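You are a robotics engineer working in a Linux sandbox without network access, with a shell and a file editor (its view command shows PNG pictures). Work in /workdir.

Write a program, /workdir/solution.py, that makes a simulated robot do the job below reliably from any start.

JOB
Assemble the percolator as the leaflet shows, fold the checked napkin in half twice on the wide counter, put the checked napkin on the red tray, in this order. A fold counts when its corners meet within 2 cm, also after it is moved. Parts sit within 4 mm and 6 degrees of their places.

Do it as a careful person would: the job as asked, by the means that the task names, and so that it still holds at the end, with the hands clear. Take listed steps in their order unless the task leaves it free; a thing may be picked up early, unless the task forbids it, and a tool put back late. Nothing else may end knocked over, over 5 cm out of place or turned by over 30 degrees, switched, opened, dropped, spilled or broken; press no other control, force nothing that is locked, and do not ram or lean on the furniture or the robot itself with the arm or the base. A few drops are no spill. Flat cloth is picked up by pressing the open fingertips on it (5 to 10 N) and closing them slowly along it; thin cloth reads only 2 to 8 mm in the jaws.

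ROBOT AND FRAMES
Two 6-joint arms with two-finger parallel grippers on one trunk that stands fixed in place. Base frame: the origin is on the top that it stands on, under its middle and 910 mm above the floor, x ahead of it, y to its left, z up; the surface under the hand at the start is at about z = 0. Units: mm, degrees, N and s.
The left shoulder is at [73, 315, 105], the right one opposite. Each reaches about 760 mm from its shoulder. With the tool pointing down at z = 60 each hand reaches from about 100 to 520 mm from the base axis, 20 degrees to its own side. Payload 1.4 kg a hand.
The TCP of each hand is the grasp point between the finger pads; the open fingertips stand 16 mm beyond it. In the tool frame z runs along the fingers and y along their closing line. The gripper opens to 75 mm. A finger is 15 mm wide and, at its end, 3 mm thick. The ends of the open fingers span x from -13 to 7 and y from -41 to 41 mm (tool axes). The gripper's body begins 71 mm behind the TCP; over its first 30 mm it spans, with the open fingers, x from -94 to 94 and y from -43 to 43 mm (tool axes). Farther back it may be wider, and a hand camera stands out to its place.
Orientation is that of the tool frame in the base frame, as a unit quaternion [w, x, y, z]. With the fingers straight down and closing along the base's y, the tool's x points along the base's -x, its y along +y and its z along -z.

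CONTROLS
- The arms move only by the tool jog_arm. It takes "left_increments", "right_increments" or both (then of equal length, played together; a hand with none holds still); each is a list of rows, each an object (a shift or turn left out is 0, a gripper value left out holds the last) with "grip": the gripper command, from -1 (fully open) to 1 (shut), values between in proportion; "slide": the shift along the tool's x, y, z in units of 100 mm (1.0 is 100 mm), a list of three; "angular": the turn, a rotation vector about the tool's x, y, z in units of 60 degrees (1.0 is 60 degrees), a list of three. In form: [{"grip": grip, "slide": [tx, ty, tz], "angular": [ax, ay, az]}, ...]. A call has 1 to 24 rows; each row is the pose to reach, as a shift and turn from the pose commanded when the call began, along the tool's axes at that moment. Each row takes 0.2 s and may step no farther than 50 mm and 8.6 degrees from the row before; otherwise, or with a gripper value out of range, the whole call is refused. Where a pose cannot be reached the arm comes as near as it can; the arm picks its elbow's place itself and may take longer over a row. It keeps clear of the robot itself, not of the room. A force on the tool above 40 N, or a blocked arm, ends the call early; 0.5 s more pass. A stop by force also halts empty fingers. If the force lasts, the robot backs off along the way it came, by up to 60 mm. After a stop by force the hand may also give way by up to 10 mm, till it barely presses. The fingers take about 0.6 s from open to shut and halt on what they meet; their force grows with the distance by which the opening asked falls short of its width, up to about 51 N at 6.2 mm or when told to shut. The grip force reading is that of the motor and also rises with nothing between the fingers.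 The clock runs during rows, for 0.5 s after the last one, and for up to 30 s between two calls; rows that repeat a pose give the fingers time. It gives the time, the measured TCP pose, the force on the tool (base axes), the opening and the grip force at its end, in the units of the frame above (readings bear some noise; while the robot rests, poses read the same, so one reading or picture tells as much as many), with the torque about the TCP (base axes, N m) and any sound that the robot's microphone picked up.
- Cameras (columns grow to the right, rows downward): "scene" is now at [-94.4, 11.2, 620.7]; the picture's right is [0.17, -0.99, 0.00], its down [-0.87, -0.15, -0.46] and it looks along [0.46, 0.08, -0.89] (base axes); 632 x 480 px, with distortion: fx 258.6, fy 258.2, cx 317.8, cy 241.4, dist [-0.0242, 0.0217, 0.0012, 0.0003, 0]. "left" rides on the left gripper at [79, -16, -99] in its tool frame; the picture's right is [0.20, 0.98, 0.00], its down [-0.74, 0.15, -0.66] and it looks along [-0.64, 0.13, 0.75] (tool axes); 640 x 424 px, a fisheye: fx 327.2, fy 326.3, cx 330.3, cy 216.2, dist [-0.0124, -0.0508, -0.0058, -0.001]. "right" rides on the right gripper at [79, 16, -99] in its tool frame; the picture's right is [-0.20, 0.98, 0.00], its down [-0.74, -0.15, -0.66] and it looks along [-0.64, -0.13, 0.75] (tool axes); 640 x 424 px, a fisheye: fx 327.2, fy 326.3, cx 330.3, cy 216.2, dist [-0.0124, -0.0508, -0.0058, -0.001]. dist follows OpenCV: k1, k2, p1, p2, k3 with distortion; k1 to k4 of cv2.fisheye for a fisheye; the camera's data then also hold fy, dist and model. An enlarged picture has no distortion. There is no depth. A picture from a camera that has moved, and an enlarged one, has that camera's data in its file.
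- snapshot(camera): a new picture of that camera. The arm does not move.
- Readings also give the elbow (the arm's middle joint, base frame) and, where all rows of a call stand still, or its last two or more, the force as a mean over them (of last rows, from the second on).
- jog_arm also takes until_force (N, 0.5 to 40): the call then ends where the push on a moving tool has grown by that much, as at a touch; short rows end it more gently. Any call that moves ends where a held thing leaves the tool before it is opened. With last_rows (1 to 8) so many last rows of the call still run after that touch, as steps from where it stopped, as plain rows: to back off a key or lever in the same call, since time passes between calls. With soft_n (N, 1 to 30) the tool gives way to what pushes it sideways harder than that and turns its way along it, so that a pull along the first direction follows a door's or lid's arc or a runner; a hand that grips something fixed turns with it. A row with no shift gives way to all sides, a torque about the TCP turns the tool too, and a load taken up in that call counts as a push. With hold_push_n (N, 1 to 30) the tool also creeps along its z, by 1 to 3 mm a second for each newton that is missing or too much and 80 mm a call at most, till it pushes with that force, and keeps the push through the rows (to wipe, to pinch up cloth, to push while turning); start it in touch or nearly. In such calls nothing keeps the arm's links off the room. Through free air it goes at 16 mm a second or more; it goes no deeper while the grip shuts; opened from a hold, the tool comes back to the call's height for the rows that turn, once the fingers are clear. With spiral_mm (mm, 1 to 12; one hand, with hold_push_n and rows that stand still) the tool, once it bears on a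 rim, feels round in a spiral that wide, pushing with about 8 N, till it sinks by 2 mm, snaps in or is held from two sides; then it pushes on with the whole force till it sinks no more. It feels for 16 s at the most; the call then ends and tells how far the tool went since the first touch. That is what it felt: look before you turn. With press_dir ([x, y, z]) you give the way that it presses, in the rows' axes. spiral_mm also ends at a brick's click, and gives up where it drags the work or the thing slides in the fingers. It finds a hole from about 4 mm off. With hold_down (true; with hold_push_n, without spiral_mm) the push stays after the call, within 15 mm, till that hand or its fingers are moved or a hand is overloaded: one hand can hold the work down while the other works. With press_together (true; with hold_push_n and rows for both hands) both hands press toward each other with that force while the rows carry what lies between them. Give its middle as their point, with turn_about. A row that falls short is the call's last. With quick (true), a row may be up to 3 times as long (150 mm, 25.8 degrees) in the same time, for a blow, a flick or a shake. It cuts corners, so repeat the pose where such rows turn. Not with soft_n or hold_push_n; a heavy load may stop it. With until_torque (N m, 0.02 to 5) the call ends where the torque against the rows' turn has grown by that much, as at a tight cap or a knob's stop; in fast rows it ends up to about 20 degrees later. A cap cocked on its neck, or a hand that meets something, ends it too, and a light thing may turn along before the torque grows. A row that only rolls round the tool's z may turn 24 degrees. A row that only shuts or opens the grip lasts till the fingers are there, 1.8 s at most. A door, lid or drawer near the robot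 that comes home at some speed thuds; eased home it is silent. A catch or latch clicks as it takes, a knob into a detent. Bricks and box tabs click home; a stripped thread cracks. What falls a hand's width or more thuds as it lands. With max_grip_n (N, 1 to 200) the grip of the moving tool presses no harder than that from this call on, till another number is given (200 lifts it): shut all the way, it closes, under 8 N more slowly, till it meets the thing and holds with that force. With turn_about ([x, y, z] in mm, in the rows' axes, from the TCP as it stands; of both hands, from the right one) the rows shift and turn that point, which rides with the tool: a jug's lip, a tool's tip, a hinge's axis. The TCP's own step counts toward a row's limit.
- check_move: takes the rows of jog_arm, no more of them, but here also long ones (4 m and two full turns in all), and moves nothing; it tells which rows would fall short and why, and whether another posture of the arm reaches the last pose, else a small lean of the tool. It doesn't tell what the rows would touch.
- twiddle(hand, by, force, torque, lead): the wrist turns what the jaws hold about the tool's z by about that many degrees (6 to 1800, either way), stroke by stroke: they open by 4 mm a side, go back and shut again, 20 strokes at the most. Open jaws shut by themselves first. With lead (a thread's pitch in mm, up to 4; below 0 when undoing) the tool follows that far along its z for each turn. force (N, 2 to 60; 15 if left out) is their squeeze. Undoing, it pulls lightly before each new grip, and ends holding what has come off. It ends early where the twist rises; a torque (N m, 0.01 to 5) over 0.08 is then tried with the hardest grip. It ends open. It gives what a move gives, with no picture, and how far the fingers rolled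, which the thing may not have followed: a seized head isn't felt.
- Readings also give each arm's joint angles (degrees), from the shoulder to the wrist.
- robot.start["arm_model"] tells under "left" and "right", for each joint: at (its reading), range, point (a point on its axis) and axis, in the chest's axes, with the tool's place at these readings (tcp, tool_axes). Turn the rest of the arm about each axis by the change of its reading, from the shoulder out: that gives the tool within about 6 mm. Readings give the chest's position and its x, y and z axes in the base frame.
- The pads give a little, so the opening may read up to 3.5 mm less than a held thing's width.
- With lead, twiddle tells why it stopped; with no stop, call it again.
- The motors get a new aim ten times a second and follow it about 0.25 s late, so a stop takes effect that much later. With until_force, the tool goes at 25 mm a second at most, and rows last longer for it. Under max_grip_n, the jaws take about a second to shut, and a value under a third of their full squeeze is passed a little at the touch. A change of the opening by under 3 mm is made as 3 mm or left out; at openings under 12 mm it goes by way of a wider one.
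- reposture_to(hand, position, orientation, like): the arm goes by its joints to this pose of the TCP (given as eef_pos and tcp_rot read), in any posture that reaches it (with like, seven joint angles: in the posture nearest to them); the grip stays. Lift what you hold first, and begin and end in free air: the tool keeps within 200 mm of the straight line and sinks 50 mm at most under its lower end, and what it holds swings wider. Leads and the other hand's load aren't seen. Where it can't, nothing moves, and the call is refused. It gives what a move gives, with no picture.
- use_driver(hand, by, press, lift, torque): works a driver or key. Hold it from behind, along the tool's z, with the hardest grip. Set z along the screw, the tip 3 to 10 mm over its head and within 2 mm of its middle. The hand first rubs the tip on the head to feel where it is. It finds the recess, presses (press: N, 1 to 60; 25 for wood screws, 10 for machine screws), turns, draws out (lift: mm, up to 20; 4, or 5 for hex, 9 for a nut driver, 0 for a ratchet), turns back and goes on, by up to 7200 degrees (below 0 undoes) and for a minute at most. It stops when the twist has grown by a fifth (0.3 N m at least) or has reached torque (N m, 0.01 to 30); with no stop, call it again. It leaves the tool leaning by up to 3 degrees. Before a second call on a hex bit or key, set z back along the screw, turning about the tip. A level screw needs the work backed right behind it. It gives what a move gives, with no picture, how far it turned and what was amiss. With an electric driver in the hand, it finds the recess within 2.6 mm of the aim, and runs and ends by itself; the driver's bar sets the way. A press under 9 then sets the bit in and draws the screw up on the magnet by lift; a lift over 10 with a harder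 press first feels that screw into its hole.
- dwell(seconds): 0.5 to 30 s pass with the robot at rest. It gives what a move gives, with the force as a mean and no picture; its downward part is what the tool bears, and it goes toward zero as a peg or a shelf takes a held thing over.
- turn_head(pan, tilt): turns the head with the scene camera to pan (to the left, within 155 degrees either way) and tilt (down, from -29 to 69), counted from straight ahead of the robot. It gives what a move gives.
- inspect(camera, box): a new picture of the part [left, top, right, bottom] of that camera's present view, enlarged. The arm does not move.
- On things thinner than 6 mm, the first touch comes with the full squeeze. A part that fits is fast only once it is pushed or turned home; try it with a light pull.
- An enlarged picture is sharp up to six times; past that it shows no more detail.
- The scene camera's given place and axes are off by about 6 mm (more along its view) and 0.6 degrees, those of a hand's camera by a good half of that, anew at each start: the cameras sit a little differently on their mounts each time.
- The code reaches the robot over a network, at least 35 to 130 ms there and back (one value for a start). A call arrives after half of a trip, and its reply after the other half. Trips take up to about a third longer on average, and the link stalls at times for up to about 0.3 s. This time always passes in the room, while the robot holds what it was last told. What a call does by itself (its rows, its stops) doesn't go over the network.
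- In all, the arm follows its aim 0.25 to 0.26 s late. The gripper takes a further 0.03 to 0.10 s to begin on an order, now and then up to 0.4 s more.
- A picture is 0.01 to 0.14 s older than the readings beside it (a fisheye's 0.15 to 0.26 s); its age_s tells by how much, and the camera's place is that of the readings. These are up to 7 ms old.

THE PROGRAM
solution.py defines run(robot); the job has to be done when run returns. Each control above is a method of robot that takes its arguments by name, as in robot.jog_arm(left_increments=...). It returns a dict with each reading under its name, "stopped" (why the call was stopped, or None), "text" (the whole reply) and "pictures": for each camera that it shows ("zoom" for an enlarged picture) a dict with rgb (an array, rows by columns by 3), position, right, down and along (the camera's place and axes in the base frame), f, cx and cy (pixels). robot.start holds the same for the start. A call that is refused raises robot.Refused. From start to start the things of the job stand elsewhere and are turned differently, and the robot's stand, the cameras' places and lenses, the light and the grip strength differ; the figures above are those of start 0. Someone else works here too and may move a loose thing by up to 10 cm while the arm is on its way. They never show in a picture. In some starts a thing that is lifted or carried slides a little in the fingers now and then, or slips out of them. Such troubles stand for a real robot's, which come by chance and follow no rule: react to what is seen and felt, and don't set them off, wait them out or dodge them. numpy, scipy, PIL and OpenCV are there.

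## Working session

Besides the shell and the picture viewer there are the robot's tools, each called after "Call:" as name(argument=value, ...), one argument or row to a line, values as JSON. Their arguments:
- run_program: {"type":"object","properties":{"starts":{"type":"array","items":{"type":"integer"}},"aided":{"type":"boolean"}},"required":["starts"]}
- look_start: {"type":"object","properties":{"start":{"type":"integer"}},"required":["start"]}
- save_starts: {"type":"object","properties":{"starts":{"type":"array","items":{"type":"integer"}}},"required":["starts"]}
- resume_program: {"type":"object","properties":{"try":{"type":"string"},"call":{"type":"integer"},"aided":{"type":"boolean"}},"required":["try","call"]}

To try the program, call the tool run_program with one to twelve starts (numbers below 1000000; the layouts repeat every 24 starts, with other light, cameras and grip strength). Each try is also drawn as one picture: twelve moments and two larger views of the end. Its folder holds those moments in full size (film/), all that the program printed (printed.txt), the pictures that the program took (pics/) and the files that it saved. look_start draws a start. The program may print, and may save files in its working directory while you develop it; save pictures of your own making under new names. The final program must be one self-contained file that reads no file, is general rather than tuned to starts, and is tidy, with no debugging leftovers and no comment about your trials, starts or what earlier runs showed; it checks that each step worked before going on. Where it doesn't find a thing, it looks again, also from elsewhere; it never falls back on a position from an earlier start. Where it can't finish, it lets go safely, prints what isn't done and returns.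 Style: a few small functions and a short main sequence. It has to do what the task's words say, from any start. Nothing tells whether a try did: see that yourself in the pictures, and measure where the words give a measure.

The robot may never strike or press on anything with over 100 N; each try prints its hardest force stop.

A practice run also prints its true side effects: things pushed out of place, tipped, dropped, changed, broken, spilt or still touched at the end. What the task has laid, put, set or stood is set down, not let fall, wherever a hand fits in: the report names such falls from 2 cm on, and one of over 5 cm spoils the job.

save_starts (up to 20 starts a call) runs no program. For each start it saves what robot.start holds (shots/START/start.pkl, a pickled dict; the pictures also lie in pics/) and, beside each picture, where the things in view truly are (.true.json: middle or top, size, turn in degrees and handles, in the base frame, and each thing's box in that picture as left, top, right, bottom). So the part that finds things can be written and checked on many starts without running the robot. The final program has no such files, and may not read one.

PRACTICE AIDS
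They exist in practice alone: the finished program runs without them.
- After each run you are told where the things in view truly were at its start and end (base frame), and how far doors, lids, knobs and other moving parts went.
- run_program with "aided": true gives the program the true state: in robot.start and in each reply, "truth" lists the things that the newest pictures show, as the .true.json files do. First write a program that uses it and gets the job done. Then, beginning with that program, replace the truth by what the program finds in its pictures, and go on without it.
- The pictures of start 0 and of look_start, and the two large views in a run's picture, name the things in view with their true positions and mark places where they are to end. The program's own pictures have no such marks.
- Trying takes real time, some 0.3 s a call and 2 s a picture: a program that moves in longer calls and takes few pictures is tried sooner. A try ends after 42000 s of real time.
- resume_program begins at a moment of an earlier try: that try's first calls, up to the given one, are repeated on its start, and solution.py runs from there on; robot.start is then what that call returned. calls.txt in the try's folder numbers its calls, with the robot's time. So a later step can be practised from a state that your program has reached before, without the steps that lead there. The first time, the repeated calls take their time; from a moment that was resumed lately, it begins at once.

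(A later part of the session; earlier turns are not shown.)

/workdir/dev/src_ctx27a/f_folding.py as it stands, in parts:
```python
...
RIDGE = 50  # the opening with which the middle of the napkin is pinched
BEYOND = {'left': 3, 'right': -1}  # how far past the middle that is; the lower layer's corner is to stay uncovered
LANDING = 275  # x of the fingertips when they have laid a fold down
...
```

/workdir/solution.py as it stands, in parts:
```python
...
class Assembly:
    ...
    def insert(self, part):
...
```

```bash
cd /workdir && ls runs | tail -15; ls runs/171_228; cat tab.py; cat dev/m_lib.py | head -120
```

```text
170_start225
170_start226
170_start227
171_start228
171_start229
171_start230
171_start231
171_start232
171_start233
171_start234
171_start235
171_start236
171_start237
171_start238
171_start239
import sys,re,ast,numpy as np
for d in sys.argv[1:]:
    try: L=open(d+'/out.txt').read().split('\n')
    except: continue
    i=[k for k,l in enumerate(L) if l.startswith('down')]
    if not i: continue
    i=i[-1]; nx=[l for l in L[i:] if l.startswith('look')][0]
    last=lambda p:([""]+[l[len(p):] for l in L[:i] if l.startswith(p)])[-1]
    g=re.search(r'gaps ([\d ]+) .*z (\d+)',nx); pre=re.search(r'(\[\[\S+)',last('look'))
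    print(d[5:8],d[14:],max(map(int,g[1].split())),'z'+g[2],pre and pre[1],last('scrape r').replace(' [[','['),'|',last('scrape l'),'|',last('span').split()[0],last('span').split()[-1],last('lay').split()[0].split(':')[1])
def nap(rig):
    t = [t for t in rig.robot.truth if t['name'] == 'checked napkin']
    return (np.array(t[0]['own_corners']), {k: v for k, v in t[0].items() if k not in ('name', 'own_corners', 'box')}) if t else (None, None)
def start_no(): return int(os.getcwd().split('start')[-1].split('_')[0])
def variant(): return start_no() // 24
def shot(rig, tag, full=False):
    v = rig.scene((110, 600), (-460, 60)); C, t = nap(rig)
    if tag != 'x': cv2.imwrite(f's{rig.robot.n:03d}_{tag}.jpg', cv2.resize(v.rgb[..., ::-1].astype(np.uint8), (632, 480)))
    if C is not None and tag == 'look': say(tag, str(C.astype(int).tolist()).replace(' ', ''), norm(C - np.roll(C, -1, 0)).round(), norm(C[:2] - C[2:]).round(), 'z', t['top_z'], '#', rig.robot.n)
    return v
def hand(arm, tag):
    cv2.imwrite(f's{arm.rig.robot.n:03d}_{tag}.jpg', arm.look().rgb[..., ::-1].astype(np.uint8))
def keep(rig, *more):
    pickle.dump(([(a.offsets, a.bias, a.mount, a.cov) for a in rig.arms], dict(rig.robot.start)), open(f'/workdir/dev/cal_{start_no()}.pkl', 'wb'))
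    if more: pickle.dump(more[1:], open(f'/workdir/dev/{more[0]}_{start_no()}.pkl', 'wb'))
    pickle.dump(([(a.offsets, a.bias, a.mount, a.cov) for a in rig.arms], more), open(f'/workdir/dev/st/{start_no()}_{rig.robot.t:.1f}.pkl', 'wb'))
def resume(robot):
    cal, start = pickle.load(open(f'/workdir/dev/cal_{start_no()}.pkl', 'rb')); log = Log(robot); now = log.start; log.start = start; rig = Rig(log)
    import glob; fs = glob.glob(f'/workdir/dev/st/{start_no()}_*.pkl'); off = lambda f: abs(float(f[:-4].split('_')[-1]) - now['t'])
    if fs and off(min(fs, key=off)) < 1.5: cal, rig.more = pickle.load(open(min(fs, key=off), 'rb')); say('resumed with stored state')
    for a, c in zip(rig.arms, cal): a.offsets, a.bias, a.mount, a.cov = c; a.update(now)
    return rig
def close(arm, tag):
    v = arm.look(apply(arm.pose, lattice((-30, 50), (-60, 60), (-10, 20)))); cv2.imwrite(f's{arm.rig.robot.n:03d}_{tag}.jpg', cv2.resize(v.rgb[..., ::-1].astype(np.uint8), (632, 480)))
def run_no(): return int(os.path.basename(os.getcwd().split('_start')[0]))
def report(N):
    C, t = nap(N.rig)
    if C is None: say('look', N.middle[:2].round(), N.sides.round(), '#', N.rig.robot.n); return
    D = norm(C[:, None] - C); f = N.forward; rel = (C - C.mean(0)) @ np.c_[f, np.cross(UP, f)]
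    say('look', N.middle[:2].round(), round(heading(f)), N.sides.round(), 'gaps', *[round(d) for d in D[np.triu_indices(4, 1)] if d < 200], str(rel.round().astype(int).tolist()).replace(' ', '') if D.max() < 200 else str(np.round((C[np.argsort(C[:, 2])[::-1]][[0]] * 0 + C[[2, 3] if D[1, 2] < 200 else [1, 3]] - C[[1, 0] if D[1, 2] < 200 else [0, 2]]) @ np.c_[f, np.cross(UP, f)]).astype(int).tolist()).replace(' ', '') * int(np.sort(D[0])[1] < 200), 'z', round(t['top_z']), '#', N.rig.robot.n)
    return C
def setup(robot):
    global LID
    rig = Rig(Log(robot)); warm_up(rig); napkin = Napkin(rig); napkin.look()
    LID, keepit = POT, LID; napkin.posts = obstacles(rig); LID = keepit
    return rig, napkin
def quiet(f, *a):
    QUIET[0] = 1
    try: return f(*a)
    finally: QUIET[0] = 0
def tent(N):
    rig = N.rig; [hand(a, 't') for a in rig.arms]; C = nap(rig)[0]
    if C is None or N.C is None: return
    second = N.sides[1] < 250; pairs = [(rig.right, 3, 2), (rig.right, 0, 1)] if second else [(rig.right, 1, 2), (rig.left, 0, 3)]
    say('tent', *[f'{norm(C[j] - a.tip):.0f}-{norm(C[i] - a.tip):.0f}' for a, i, j in pairs], 'z', *[round(a.tip[2]) for a in rig.arms], '#', rig.robot.n)
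def laid(N):
    rig = N.rig; close(rig.right, 'q'); C = nap(rig)[0]
    if C is not None and N.sides[1] < 250: say('laid', C.mean(0)[:2].round(), str((C - C.mean(0))[:, :2].round().astype(int).tolist()).replace(' ', ''), *[a.tip.round() for a in rig.arms])
def hung(N):
    rig = N.rig
    if N.sides[1] > 250: return
    hand(rig.right, 'h'); C = nap(rig)[0]
    if C is not None: say('hung', str((C - rig.right.tip).round().astype(int).tolist()).replace(' ', ''), round(rig.left.tip[2]))
def posts(rig):
    global LID
    if start_no() in (3, 29, 42): return obstacles(rig)
    LID, keepit = POT, LID; p = obstacles(rig); LID = keepit; return p

def rel(N, tag, *pts):
    rig = N.rig; C = nap(rig)[0]
    if C is None or N.C is None: return
    f = N.forward; M = np.c_[-f, np.cross(UP, f), UP]
    say(tag, str(((C[[0, 3, 1, 2]] - N.C[0]) @ M).round().astype(int).tolist()).replace(' ', ''), *[((p - N.corners[2]) @ M).round().astype(int) for p in pts], '#', rig.robot.n)
FIRST = {}
def lengths(N, lying, f):
    rig = N.rig; m = np.mean(list(lying.values()), 0) + f * 85; v = rig.scene(m[0] + np.array([-130, 130]), m[1] + np.array([-150, 150]))
    cv2.imwrite(f's{rig.robot.n:03d}_l.jpg', cv2.resize(v.rgb[..., ::-1].astype(np.uint8), (632, 480)))
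    N.rim = silhouette(layers(v, plane(m - 150, m + 150, 1, 1))); left = np.cross(UP, f)
    say('len', *[round((N.edge(m + left * a.sign * 50, f) - p) @ f) for a, p in lying.items()], round((N.edge(m, f) - N.edge(m, -f)) @ f))
LOG = []

def ints(v): return str(np.round(v).astype(int).tolist()).replace(' ', '')
def mapped(N): return nap(N.rig)[0] + FIRST['map']
def in_tool(N):
    FIRST['tool'] = apply(inv(N.rig.right.pose), mapped(N)[[0, 3]]); return FIRST['tool']
def track(N, p):
    rig = N.rig
    for arm in rig.arms:
        v = arm.look(); im = np.ascontiguousarray(v.rgb[..., ::-1].astype(np.uint8))
        cv2.circle(im, tuple(int(u) for u in v.pixels(p)), 4, (0, 0, 255), -1)
        cv2.imwrite(f's{rig.robot.n:03d}_{arm.side[0].upper()}.jpg', im)
    if rig.robot.truth:
        C = mapped(N); say('trk', ints(rig.right.tip), 'D', ints(apply(inv(rig.right.pose), C[0])), 'N', ints(C[2][:2]), 'err', ints((p - C[2])[:2]))
def lengths(N, p):
    rig = N.rig; f = N.forward; left = np.cross(UP, f); m = p + f * 85 + left * 80; v = rig.scene(m[0] + np.array([-130, 130]), m[1] + np.array([-150, 150]))
    cv2.imwrite(f's{rig.robot.n:03d}_l.jpg', cv2.resize(v.rgb[..., ::-1].astype(np.uint8), (632, 480)))
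    rim = silhouette(layers(v, plane(m - 150, m + 150, 1, 1)), 0.1) - p
    say('len', *[round(max(rim[np.abs(rim @ left - y) < 22] @ f, default=0)) for y in (22, 80, 140)])

def warp(F, v, crease, ex):
    f = F.forward; l = np.cross(UP, f); N = F.corner; u = np.arange(230, -30, -1.); w = np.arange(215, -45, -1.); arm = F.rig.right
    im = np.ascontiguousarray(np.nan_to_num(v.top_down(N + u[:, None, None] * f + w[None, :, None] * l + UP * 2))[..., ::-1].astype(np.uint8))
    for p in (N, *[c for c in crease if np.isfinite(c).all()]): cv2.circle(im, (int(215 - (p - N) @ l), int(230 - (p - N) @ f)), 3, (0, 0, 255), -1)
    t = f'{heading(f) - heading(F.folding.napkin.forward):+.0f}@{N[0]:.0f}:{(arm.tip - N) @ f:.0f},{(arm.tip - N) @ l:.0f}' + (f'={ex[0]:.0f},{ex[1]:.0f}' if arm.tip[2] < 40 else ''); cv2.putText(im, t, (2, 250), 0, .55, (255, 255, 255), 1)
    LOG.append(t)
    cv2.imwrite(f's{F.rig.robot.n:03d}_{"R" if arm.tip[2] < 40 else "L"}.jpg', im)
def pic(napkin, tag): m = napkin.middle; cv2.imwrite(f's999_{tag}.jpg', cv2.resize(napkin.rig.scene(m[0] + np.array([-130, 130]), m[1] + np.array([-150, 150])).rgb[..., ::-1].astype(np.uint8), (632, 480)))
def where(rig, f, tag, arm=None):
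    if len(tag) == 1: hand(arm or rig.right, tag)
    else: rig.right.look()
    C = nap(rig)[0]
    if C is None: return
    M = np.c_[-f, np.cross(UP, f), UP]; R = (C[[0, 3, 1]] - C[2]) @ M; FIRST.setdefault('N', C[2])
    say(' ', tag, ints(R[0]), ints(R[1]), ints(R[2, :2]), 'N', ints(((C[2] - FIRST['N']) @ M)[:2]))
def gathered(N, stage):
    rig = N.rig; f = N.forward; [hand(a, 'u') for a in rig.arms[:1]]; C = nap(rig)[0]
    if C is None or N.C is None: return
    if stage == 0: FIRST['g'] = []
    FIRST['g'].append((C, [a.tip for a in rig.arms], [np.degrees(np.arcsin(a.pose[2, 1] * np.sign(a.pose[:3, 1] @ f))) for a in rig.arms]))
    if stage == 2:
        G = FIRST['g']; C0, t0, _ = G[0]; l = np.cross(UP, f)
        for k, a in enumerate(rig.arms):
            ids = sorted(np.argsort(-a.sign * (C0 @ l))[:2], key=lambda i: C0[i] @ f); mid = N.corners[[0, 3] if k == 0 else [1, 2]].mean(0)
            say('gath', a.side[0], f'e{(t0[k] - mid) @ f:.1f} t{G[0][2][k]:.1f}', *[f'{(C[ids[0]] - C0[ids[0]]) @ f:.0f},{(t[k] - t0[k]) @ f:.0f},{(C[ids[1]] - C0[ids[1]]) @ f:.0f}/{(t[k] - t0[k]) @ l * a.sign:.0f}' for C, t, s in G[1:]], 'asym', round((C[ids] - C0[ids]).sum(0) @ f - 2 * (a.tip - mid) @ f))ls: cannot access 'runs/171_228': No such file or directory
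```

```bash
cd /workdir && ls runs/171_start228 | grep -v '^s[0-9]' ; ls runs/171_start228/film | head -30; ls runs/171_start228/pics | tail -5; cat runs/171_start228/printed.txt | tail -5; ls runs | head -8
```

```text
asm.txt
calls.txt
f001_pot.jpg
f002_pump.jpg
f003_pump.jpg
f004_pump.jpg
f005_pump.jpg
f006_pot.jpg
f007_pump.jpg
f008_pot.jpg
f009_pump.jpg
f010_pot.jpg
f011_pump.jpg
f012_pot.jpg
f013_pot.jpg
f014_tip.jpg
f015_spri.jpg
f016_spri.jpg
f017_spri.jpg
f018_pot.jpg
f019_pot.jpg
f020_pot.jpg
f021_pot.jpg
f022_pot.jpg
f023_pot.jpg
f024_pot.jpg
f025_pot.jpg
f026_tip.jpg
f027_pot.jpg
f028_tip.jpg
f029_stra.jpg
f030_stra.jpg
f031_stra.jpg
f032_stra.jpg
f033_pot.jpg
f034_stra.jpg
f035_pot.jpg
f036_stra.jpg
f037_pot.jpg
f038_stra.jpg
f039_pot.jpg
f040_stra.jpg
f041_pot.jpg
f042_pot.jpg
f043_tip.jpg
f044_stra.jpg
f045_spre.jpg
f046_spre.jpg
f047_spre.jpg
f048_spre.jpg
f049_pot.jpg
f050_spre.jpg
f051_pot.jpg
f052_spre.jpg
f053_pot.jpg
f054_spre.jpg
f055_pot.jpg
f056_spre.jpg
f057_pot.jpg
f058_pot.jpg
f059_spre.jpg
f060_lid.jpg
f061_lid.jpg
f062_lid.jpg
f063_lid.jpg
f064_pot.jpg
f065_lid.jpg
f066_pot.jpg
f067_lid.jpg
f068_pot.jpg
f069_lid.jpg
f070_pot.jpg
f071_lid.jpg
f072_lid.jpg
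f073_lid.jpg
film
film.png
out.txt
pics
printed.txt
solution.py
00_0s.png
01_35s.png
02_59s.png
03_94s.png
04_132s.png
05_170s.png
06_239s.png
07_301s.png
08_414s.png
09_567s.png
10_630s.png
11_732s.png
624_left.png
662_zoom.json
662_zoom.png
663_zoom.json
663_zoom.png
002_start1
004_start0
005_start1
006_start1
007_start10
007_start14
007_start2
007_start6
```

```bash
cd /workdir && python3 - <<'E'
import sys; sys.path.insert(0,'dev'); from ed import sub
sub('f_folding.py', "BEYOND = {'left': 3, 'right': -1}", "BEYOND = {'left': 4.5, 'right': -2}")
E
python3 dev/build.py --final && grep -n "dbg\|say(\|truth\|pickle\|open(" solution.py | head
```

```text
1631 lines
```

```bash
cd /workdir && sed -n 1,470p solution.py
```

```text
"""Assemble the percolator, fold the checked napkin twice and lay it on the red tray."""
import re
from collections import namedtuple
from contextlib import suppress

import cv2
import numpy as np
from scipy.ndimage import grey_erosion, uniform_filter1d
from scipy.spatial.transform import Rotation

UP = np.array([0.0, 0.0, 1.0])
FLAT = np.array([1.0, 1.0, 0.0])


class Trouble(Exception):
    """A step went wrong in a way that may be worth another attempt."""


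def attempt(step, *arguments, tries):
    """Do a step, beginning it anew after trouble."""
    for left in reversed(range(tries)):
        try:
            return step(*arguments)
        except Trouble as trouble:
            if not left:
                raise
            print(f'Trying again: {trouble}')


# ---------------------------------------------------------------- geometry

def rigid(R=np.eye(3), p=(0, 0, 0)):
    T = np.eye(4)
    T[:3, :3], T[:3, 3] = R, p
    return T


def inv(T):
    return rigid(T[:3, :3].T, -T[:3, :3].T @ T[:3, 3])


def apply(T, points):
    return np.asarray(points, float) @ T[:3, :3].T + T[:3, 3]


def rotvec(v):
    return Rotation.from_rotvec(v).as_matrix()


def turn_of(R):
    return Rotation.from_matrix(R).as_rotvec()


def about_z(degrees):
    return rotvec(UP * np.radians(degrees))


def norm(v):
    return np.linalg.norm(v, axis=-1)


def unit(v):
    return np.asarray(v, float) / np.linalg.norm(v)


def heading(v):
    return np.degrees(np.arctan2(v[1], v[0]))


def towards(degrees):
    return about_z(degrees)[:, 0]


def at_height(p, z):
    return np.array([p[0], p[1], z], float)


def shift(T, d):
    return rigid(T[:3, :3], T[:3, 3] + d)


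def gap(A, B):
    """Shift and turn (base axes) that lead from pose A to pose B."""
    return np.r_[B[:3, 3] - A[:3, 3], turn_of(B[:3, :3] @ A[:3, :3].T)]


def nudge(T, d):
    return rigid(rotvec(d[3:]) @ T[:3, :3], T[:3, 3] + d[:3])


def line(A, B, step):
    d = gap(A, B)
    n = int(norm(d[:3]) / step) + 1
    return [nudge(A, d * (i + 1) / n) for i in range(n)]


def crossing(rays):
    """The point nearest to the rays, each given by two points."""
    across = [np.eye(3) - np.outer(unit(b - a), unit(b - a)) for a, b in rays]
    return np.linalg.solve(sum(across), sum(P @ a for P, (a, _) in zip(across, rays)))


def circle(centre, radius, n=24):
    a = np.linspace(0, 2 * np.pi, n, endpoint=False)
    return np.asarray(centre, float) + radius * np.c_[np.cos(a), np.sin(a), 0 * a]


def lattice(*axes):
    return np.array(np.meshgrid(*axes, indexing='ij'), float).reshape(len(axes), -1).T


def plane(lo, hi, z, res):
    x, y = np.meshgrid(np.arange(lo[0], hi[0], res), np.arange(lo[1], hi[1], res), indexing='ij')
    return np.dstack([x, y, 0 * x + z])


TIP = np.array([-3.0, 0.0, 16.0])  # between the fingertips, in the tool frame


def tips_at(p, yaw, lean=0):
    """Tool pose with the fingertips at p, pointing down but leaning towards yaw."""
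    R = Rotation.from_euler('ZY', [yaw, 180 - lean], degrees=True).as_matrix()
    return rigid(R, np.asarray(p, float) - R @ TIP)


def tilted(T, way, degrees):
    """The tool pose T, turned about its fingertips so that it points more that way."""
    R = rotvec(np.cross(way, UP) * np.radians(degrees)) @ T[:3, :3]
    return rigid(R, apply(T, TIP) - R @ TIP)


# ---------------------------------------------------------------- pictures

def sample(image, uv):
    """The image's values at the pixels uv; NaN outside it."""
    uv = np.asarray(uv, np.float32)
    return cv2.remap(image, uv[..., 0], uv[..., 1], cv2.INTER_LINEAR,
                     borderMode=cv2.BORDER_CONSTANT, borderValue=(np.nan,) * 4)


def blur(image, sigma):
    return cv2.GaussianBlur(image.astype(np.float32), (0, 0), sigma)


class View:
    """A picture with its camera, and a mask of what is hidden by the hand or its load."""

    def __init__(self, picture):
        self.rgb = picture['rgb'].astype(np.float32)
        self.hidden = np.zeros(self.rgb.shape[:2], np.uint8)
        self.f = np.array([picture['f'], picture.get('fy', picture['f'])])
        self.centre = np.array([picture['cx'], picture['cy']])
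        self.model, self.k = picture.get('model'), picture.get('dist')
        axes = np.array([picture['right'], picture['down'], picture['along']]).T
        self.pose = rigid(Rotation.from_matrix(axes).as_matrix(), picture['position'])

    @property
    def eye(self):
        return self.pose[:3, 3]

    def pixels(self, points):
        c, k = (np.asarray(points, float) - self.eye) @ self.pose[:3, :3], self.k
        if self.model == 'fisheye':
            r = np.hypot(c[..., 0], c[..., 1]) + 1e-9
            t = np.arctan2(r, c[..., 2])
            xy = c[..., :2] * (t * np.polyval([*k[::-1], 1], np.minimum(t, 1.3) ** 2) / r)[..., None]
        else:
            xy = c[..., :2] / np.maximum(c[..., 2:], 1e-3)
            if self.model == 'radial':
                r2 = np.sum(xy * xy, -1, keepdims=True)
                p = np.array([k[3], k[2]])
                xy = xy * (np.polyval([k[4], k[1], k[0], 1], r2) + 2 * (xy @ p)[..., None]) + p * r2
        return xy * self.f + self.centre

    def box(self, points):
        """The part of the picture that holds these points."""
        uv, size = self.pixels(points), np.array(self.rgb.shape[1::-1])
        lo = np.clip(uv.min(0), 0, size - 60)
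        return [int(u) for u in (*lo, *np.clip(uv.max(0), lo + 60, size))]

    def hide(self, points):
        hull = cv2.convexHull(np.clip(self.pixels(points), -3000, 3000).astype(np.int32))
        cv2.fillConvexPoly(self.hidden, hull, 1)

    def top_down(self, grid):
        """The colours at the points of a level grid; NaN where they aren't seen."""
        image = sample(np.where(self.hidden[..., None] > 0, np.float32('nan'), self.rgb), self.pixels(grid))
        d = grid - self.eye
        image[(-d[..., 2] < 0.25 * norm(d)) | (d @ self.pose[:3, 2] < 0.45 * norm(d))] = np.nan
        return image


# ---------------------------------------------------------------- the robot

JOINTS = [0, 1, 3, 4, 5, 6]  # the joints that move
DRIFT = np.diag(np.r_[np.full(6, np.radians(0.15)), 2, 2, 2] ** 2)
FINGER = np.array([(x, y, z) for z, xs, ys in ((17.5, (7, -9), (-1, 3.5)), (-45, (8, -60), (-1.5, 20)))
                   for x in xs for y in ys])
FINGER_OUTLINES = [  # (y, z) of the open fingers' edges as the left camera sees them against the tool's plane x = 0
    np.array([(-53.9, -23.2), (-46.9, -4.7), (-44.4, 10.3), (-42.4, 23.3), (-40.9, 24.1),
              (-39.4, 23.3), (-36.7, 10.3), (-34.9, -4.7), (-33.7, -23.2)]),
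    np.array([(27, -23.2), (30.7, -4.7), (35, 11.5), (41, 22.8), (43.2, 24.8),
              (44.7, 23.5), (46.7, 11.5), (49.7, -4.7), (57, -21.2)])]
WRIST = np.array([-44, 0, -178])
HAND_BALLS = np.array([(-15, 22, -25, 24), (-15, -22, -25, 24), (-20, 34, -72, 26), (-20, -34, -72, 26),
                       (-68, 32, -74, 26), (-68, -32, -74, 26), (-50, 0, -110, 42), (30, 0, -120, 15), (80, 0, -114, 32)], float)


def read_pose(reply, side):
    w, x, y, z = reply[side + '_tcp_rot']
    return rigid(Rotation.from_quat([x, y, z, w]).as_matrix(), reply[side + '_eef_pos'])


class Arm:
    """One arm. Its true pose is the read one with joint offsets and a shift that are learnt from pictures."""

    def __init__(self, rig, side):
        start = rig.robot.start
        model, chest = start['arm_model'][side], np.array(start['chest position'])
        self.rig, self.side, self.sign = rig, side, 1 if side == 'left' else -1
        self.zero, self.limits = np.radians(model['at'])[JOINTS], np.radians(model['range'])[JOINTS]
        self.points = np.array(model['point'])[JOINTS] + chest
        self.axes = np.array([unit(model['axis'][j]) for j in JOINTS])
        self.tool = rigid(Rotation.from_matrix(np.array(model['tool_axes']).T).as_matrix(), model['tcp'] + chest)
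        self.base = self.points[0] * FLAT
        self.lens = View(start['pictures'][side])
        self.camera = inv(read_pose(start, side)) @ self.lens.pose
        self.offsets, self.bias, self.mount = np.zeros(6), np.zeros(3), np.zeros(3)
        self.cov = np.diag(np.r_[np.radians([1.5, 2, 2, 4, 3, 4]), 8, 8, 3] ** 2)

    def chain(self, q):
        """The tool's pose, its Jacobian and the joints' places at the angles q."""
        T, axes, points = np.eye(4), [], []
        for axis, point, angle in zip(self.axes, self.points, q - self.zero):
            axes.append(T[:3, :3] @ axis)
            points.append(apply(T, point))
            R = rotvec(axis * angle)
            T = T @ rigid(R, point - R @ point)
        T = T @ self.tool
        return T, np.c_[np.cross(axes, T[:3, 3] - points), axes].T, np.array(points)

    def invert(self, T, q):
        weight = np.array([1, 1, 1, 200, 200, 200])
        for _ in range(40):
            now, J, _ = self.chain(q)
            e, J = gap(now, T) * weight, J * weight[:, None]
            if np.abs(e).max() < 0.05:
                break
            dq = np.linalg.solve(J.T @ J + 25 * np.eye(6), J.T @ e)
            q = q + dq * min(1, 0.4 / np.abs(dq).max())
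        return q, np.abs(e).max() < 0.5

    def solve(self, T):
        """The joint readings for the true pose T, and the degrees they have to spare."""
        q, found = self.invert(shift(T, -self.bias), np.radians([self.bearing(T[:3, 3]), 25, 80, 70, 90, 0]))
        q = q - self.offsets
        return q, np.degrees(min(*(q - self.limits[:, 0]), *(self.limits[:, 1] - q))) if found else -99

    def update(self, reply):
        self.read, self.width = read_pose(reply, self.side), reply[self.side + '_width']
        self.moment = np.array(reply[self.side + '_moment'])
        self.q = self.invert(self.read, np.radians(reply[self.side + '_joint angles'])[JOINTS])[0]

    @property
    def pose(self):
        return shift(self.chain(self.q + self.offsets)[0], self.bias)

    @property
    def tip(self):
        return apply(self.pose, TIP)

    def bearing(self, p):
        return heading(p - self.base)

    def raised(self, T, z):
        """The pose T with its tips at the height z, leaning outward by as much more as the joints need."""
        p = at_height(apply(T, TIP), z)
        for angle in np.arange(0, 90, 2):
            pose = tilted(shift(T, p - apply(T, TIP)), towards(self.bearing(p)), angle)
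            if self.solve(pose)[1] > 3:
                return pose
        raise Trouble(f'the {self.side} hand cannot reach {np.round(p)}')

    def swing(self, goal):
        """A path to the goal that curves round the arm's base."""
        ends = [(self.bearing(T[:3, 3]), norm((T[:3, 3] - self.base)[:2]), T[2, 3]) for T in (self.pose, goal)]
        first, last = (about_z(-end[0]) @ T[:3, :3] for end, T in zip(ends, (self.pose, goal)))
        turn = turn_of(last @ first.T)
        return [rigid(about_z(a) @ rotvec(turn * i / 4) @ first, self.base + r * towards(a) + UP * z)
                for i, (a, r, z) in enumerate(np.linspace(*ends, 5))][1:]

    def clearance(self, T, posts=()):
        """The room (mm) of the hand at T to its arm, its limits and the posts (place, radius, top); and the hand as balls."""
        q, spare = self.solve(T)
        _, J, (_, shoulder, elbow, *wrist, _) = self.chain(q)
        balls = np.vstack([apply(T, HAND_BALLS[:, :3]), *wrist, apply(T, WRIST) + 60 * J[3:, 4]])
        radii = np.r_[HAND_BALLS[:, 3], 45, 42, 38]
        link = elbow - shoulder
        along = np.clip((balls - shoulder) @ link / (link @ link), 0, 1)
        room = [norm(balls - shoulder - along[:, None] * link) - 36, np.r_[999, 999, balls[2:, 2]]]
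        for place, radius, top in (*posts, (self.base, 58, 150)):
            room.append(np.hypot(np.maximum(norm((balls - place)[:, :2]) - radius, 0), np.maximum(balls[:, 2] - top, 0)))
        stretch = norm(link) + norm(wrist[0] - elbow) - norm(wrist[0] - shoulder)
        return min(np.min(room - radii), 3 * spare, 3 * stretch - 20) if spare > 2 else spare - 100, np.c_[balls, radii]

    def sensitivity(self, p):
        """How the place and turn of the hand at the point p depend on the offsets and the shift."""
        T, J, _ = self.chain(self.q + self.offsets)
        J[:3] += np.cross(J[3:].T, p - T[:3, 3]).T
        return np.c_[J, np.eye(6, 3)]

    def learn(self, p, error, sigma):
        """Kalman update with the seen error of the hand's place and turn at the point p."""
        H, cov = self.sensitivity(p), self.cov + DRIFT
        gain = cov @ H.T @ np.linalg.inv(H @ cov @ H.T + np.diag(sigma) ** 2)
        step = gain @ error
        self.offsets, self.bias, self.cov = self.offsets + step[:6], self.bias + step[6:], cov - gain @ H @ cov

    def learn_height(self, p, z, sigma):
        self.learn(p, [0, 0, z - p[2], 0, 0, 0], [99, 99, sigma, 1, 1, 1])

    def look(self, points=None):
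        """A picture of the hand's camera, enlarged on the points if there are any."""
        robot = self.rig.robot
        self.lens.pose = self.pose @ shift(self.camera, self.mount)
        if points is None:
            view = View(robot.snapshot(camera=self.side)['pictures'][self.side])
        else:
            view = View(robot.inspect(camera=self.side, box=self.lens.box(points))['pictures']['zoom'])
        view.pose = self.pose @ shift(inv(self.read) @ view.pose, self.mount)
        for sign in (-1, 1):
            view.hide(apply(self.pose, (FINGER + [0, self.width / 2, 0]) * [1, sign, 1]))
        return view

    def find_mount(self):
        """Work out where the camera sits from where it shows the fully open fingers."""
        view, mirror = self.look(), np.array([1, self.sign, 1])
        grid = np.roll(plane((-75, -45), (75, 40), 0, 0.25), 1, -1) * mirror
        image = np.sqrt(np.nan_to_num(sample(view.rgb, view.pixels(apply(self.pose, grid)))))
        gy, gz = np.gradient(cv2.GaussianBlur(image, (0, 0), 1.5), axis=(0, 1))
        eye, rows, values = apply(inv(self.pose), view.eye), [], []
        for outline in FINGER_OUTLINES:
            score = 0
            for a, b in zip(outline, outline[1:]):
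                t = unit(b - a)
                edge = np.sqrt(norm(gy * t[1] - gz * t[0])) - 0.5 * np.sqrt(norm(gy * t[0] + gz * t[1]))
                for i, j in np.round((np.linspace(a, b, 10)[1:-1] + [75, 45]) * 4).astype(int):
                    score = score + edge[i - 48:i + 49, j - 48:j + 49]
            seen = np.array(np.unravel_index(cv2.GaussianBlur(score, (0, 0), 1).argmax(), score.shape)) / 4 - 12
            ray = unit(np.r_[0, outline[4] + seen] * mirror - eye)
            rows.append(np.eye(3) - np.outer(ray, ray))
            values.append(rows[-1] @ (np.r_[0, outline[4]] * mirror - eye))
        A, b = np.vstack(rows), np.concatenate(values)
        move = np.linalg.solve(A.T @ A + 0.0025 * np.eye(3), A.T @ b)
        if np.abs(A @ move - b).max() > 0.8:
            return False
        self.mount = self.mount + move
        return True


class Rig:
    """Both arms and the scene camera."""

    def __init__(self, robot):
        self.robot, self.clicked, self.on_cloth = robot, False, False
        self.arms = self.left, self.right = Arm(self, 'left'), Arm(self, 'right')
        self.lens = View(robot.start['pictures']['scene'])
        for arm in self.arms:
            arm.update(robot.start)

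    def jog(self, rows, **options):
        """Play the rows, and tell whether all of them ran. Cloth that springs off the pads merely ends the call."""
        try:
            reply = self.robot.jog_arm(**{arm.side + '_increments': r for arm, r in rows.items()}, **options)
        except self.robot.Refused as refusal:
            raise Trouble(str(refusal))
        for arm in self.arms:
            arm.update(reply)
        self.clicked |= bool(re.search('^heard.*(snap|click)', reply['text'], re.MULTILINE))
        if reply['stopped'] and not (self.on_cloth and 'left the tool' in reply['stopped']):
            raise Trouble(reply['stopped'])
        return not reply['stopped']

    def go(self, paths, step=40, turn=8, width=None, **options):
        """Lead the arms together through their true poses, by at most `step` mm and `turn` degrees a row."""
        arms = list(paths)
        origin = now = [arm.read for arm in arms]
        rows, stages = [], list(zip(*(path if isinstance(path, list) else [path] for path in paths.values())))
        for goals in stages:
            gaps = np.array([gap(T, arm.chain(arm.solve(goal)[0])[0]) for arm, T, goal in zip(arms, now, goals)])
            n = int(max(*norm(gaps[:, :3]) / step, *np.degrees(norm(gaps[:, 3:])) / turn)) + 1
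            rows += [[nudge(T, d * (i + 1) / n) for T, d in zip(now, gaps)] for i in range(n)]
            now = rows[-1]
        while rows:
            batch = {arm: [jog_row(inv(origin[k]) @ row[k], width) for row in rows[:24]] for k, arm in enumerate(arms)}
            if self.jog(batch, **options):
                origin, rows = rows[:24][-1], rows[24:]
            else:
                passed = np.argmin([norm(gap(arms[0].pose, goals[0])) for goals in stages])
                return self.go(dict(zip(arms, map(list, zip(*stages[passed:])))), step, turn, width, **options)

    def settle(self, goals, tolerance=1.5, **options):
        """Go to the goals, and make up for what the soft joints fall short by."""
        self.go(goals, **options)
        for _ in range(2):
            short = {arm: T for arm, T in goals.items()
                     if norm(gap(arm.pose, T) * [1, 1, 1, 100, 100, 100]) > tolerance}
            if short:
                self.go(short)

    def jaws(self, arm, *widths):
        self.jog({arm: [jog_row(np.eye(4), width) for width in widths]})

    def push(self, arm, force, rows, **options):
        """Press straight down with that force for so many rows."""
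        self.jog({arm: [jog_row(np.eye(4), None)] * rows}, hold_push_n=force, press_dir=downward(arm), **options)

    def level(self, arms, force):
        """Rock the open, pressing hands till the fingertips of each bear about alike."""
        for arm in list(arms) * 8:
            axis = unit(np.cross(arm.pose[:3, 1], UP))
            excess = arm.moment @ axis / max(force * arm.width / 2000, 0.2)
            if abs(excess) > 0.4:
                goal = tilted(arm.pose, np.cross(UP, axis), np.clip(excess * abs(excess), -0.6, 0.6))
                self.jog({arm: [jog_row(inv(arm.pose) @ goal, None)] * 2},
                         hold_push_n=force, press_dir=downward(arm), hold_down=True)

    def touch(self, arm, z, force=3, rows=5, **options):
        """Lower the fingertips on to a surface at the height z, and learn the hand's height from it."""
        self.push(arm, force, rows, **options)
        corners = apply(arm.pose, lattice((-8, 6), (-arm.width / 2, arm.width / 2), [16]))
        arm.learn_height(corners[corners[:, 2].argmin()], z, 0.3)

    def rise(self, arm, z):
        """Take the hand straight up to the height z, leaning it as far as that needs."""
        if arm.tip[2] < z:
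            self.go({arm: [arm.raised(arm.pose, h) for h in np.linspace(arm.tip[2], z, 4)[1:]]}, step=25)

    def withdraw(self):
        """Lower any cloth that is held, let go, and take the hands up."""
        holding = [arm for arm in self.arms if self.on_cloth and 0.5 < arm.width < 12 and arm.tip[2] > 20]
        with suppress(Trouble):
            self.go({arm: arm.raised(arm.pose, 18) for arm in holding}, step=10)
        for arm in self.arms:
            with suppress(Trouble):
                if arm.width < 30:
                    self.jaws(arm, *[arm.width + 15] * 2)
            attempt(self.rise, arm, 200, tries=3)

    def park(self):
        """Hold the hands high, out of the scene camera's way."""
        goals = {arm: tips_at(arm.base + [280, 0, 375], 0, 70) for arm in self.arms}
        self.go({arm: arm.swing(T) for arm, T in goals.items() if norm(gap(arm.pose, T)[:3]) > 30}, step=45)

    def scene(self, xs, ys, zs=(0,)):
        """An enlarged picture of the scene camera that holds this region."""
        return View(self.robot.inspect(camera='scene', box=self.lens.box(lattice(xs, ys, zs)))['pictures']['zoom'])


def downward(*arms):
    """The way down in the tools' axes."""
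    return unit(-sum(arm.pose[2, :3] for arm in arms)).tolist()


def jog_row(T, width):
    row = {'slide': (T[:3, 3] / 100).tolist(), 'angular': (np.degrees(turn_of(T[:3, :3])) / 60).tolist()}
    if width is not None:
        row['grip'] = float(1 - 2 * width / 75)
    return row
```

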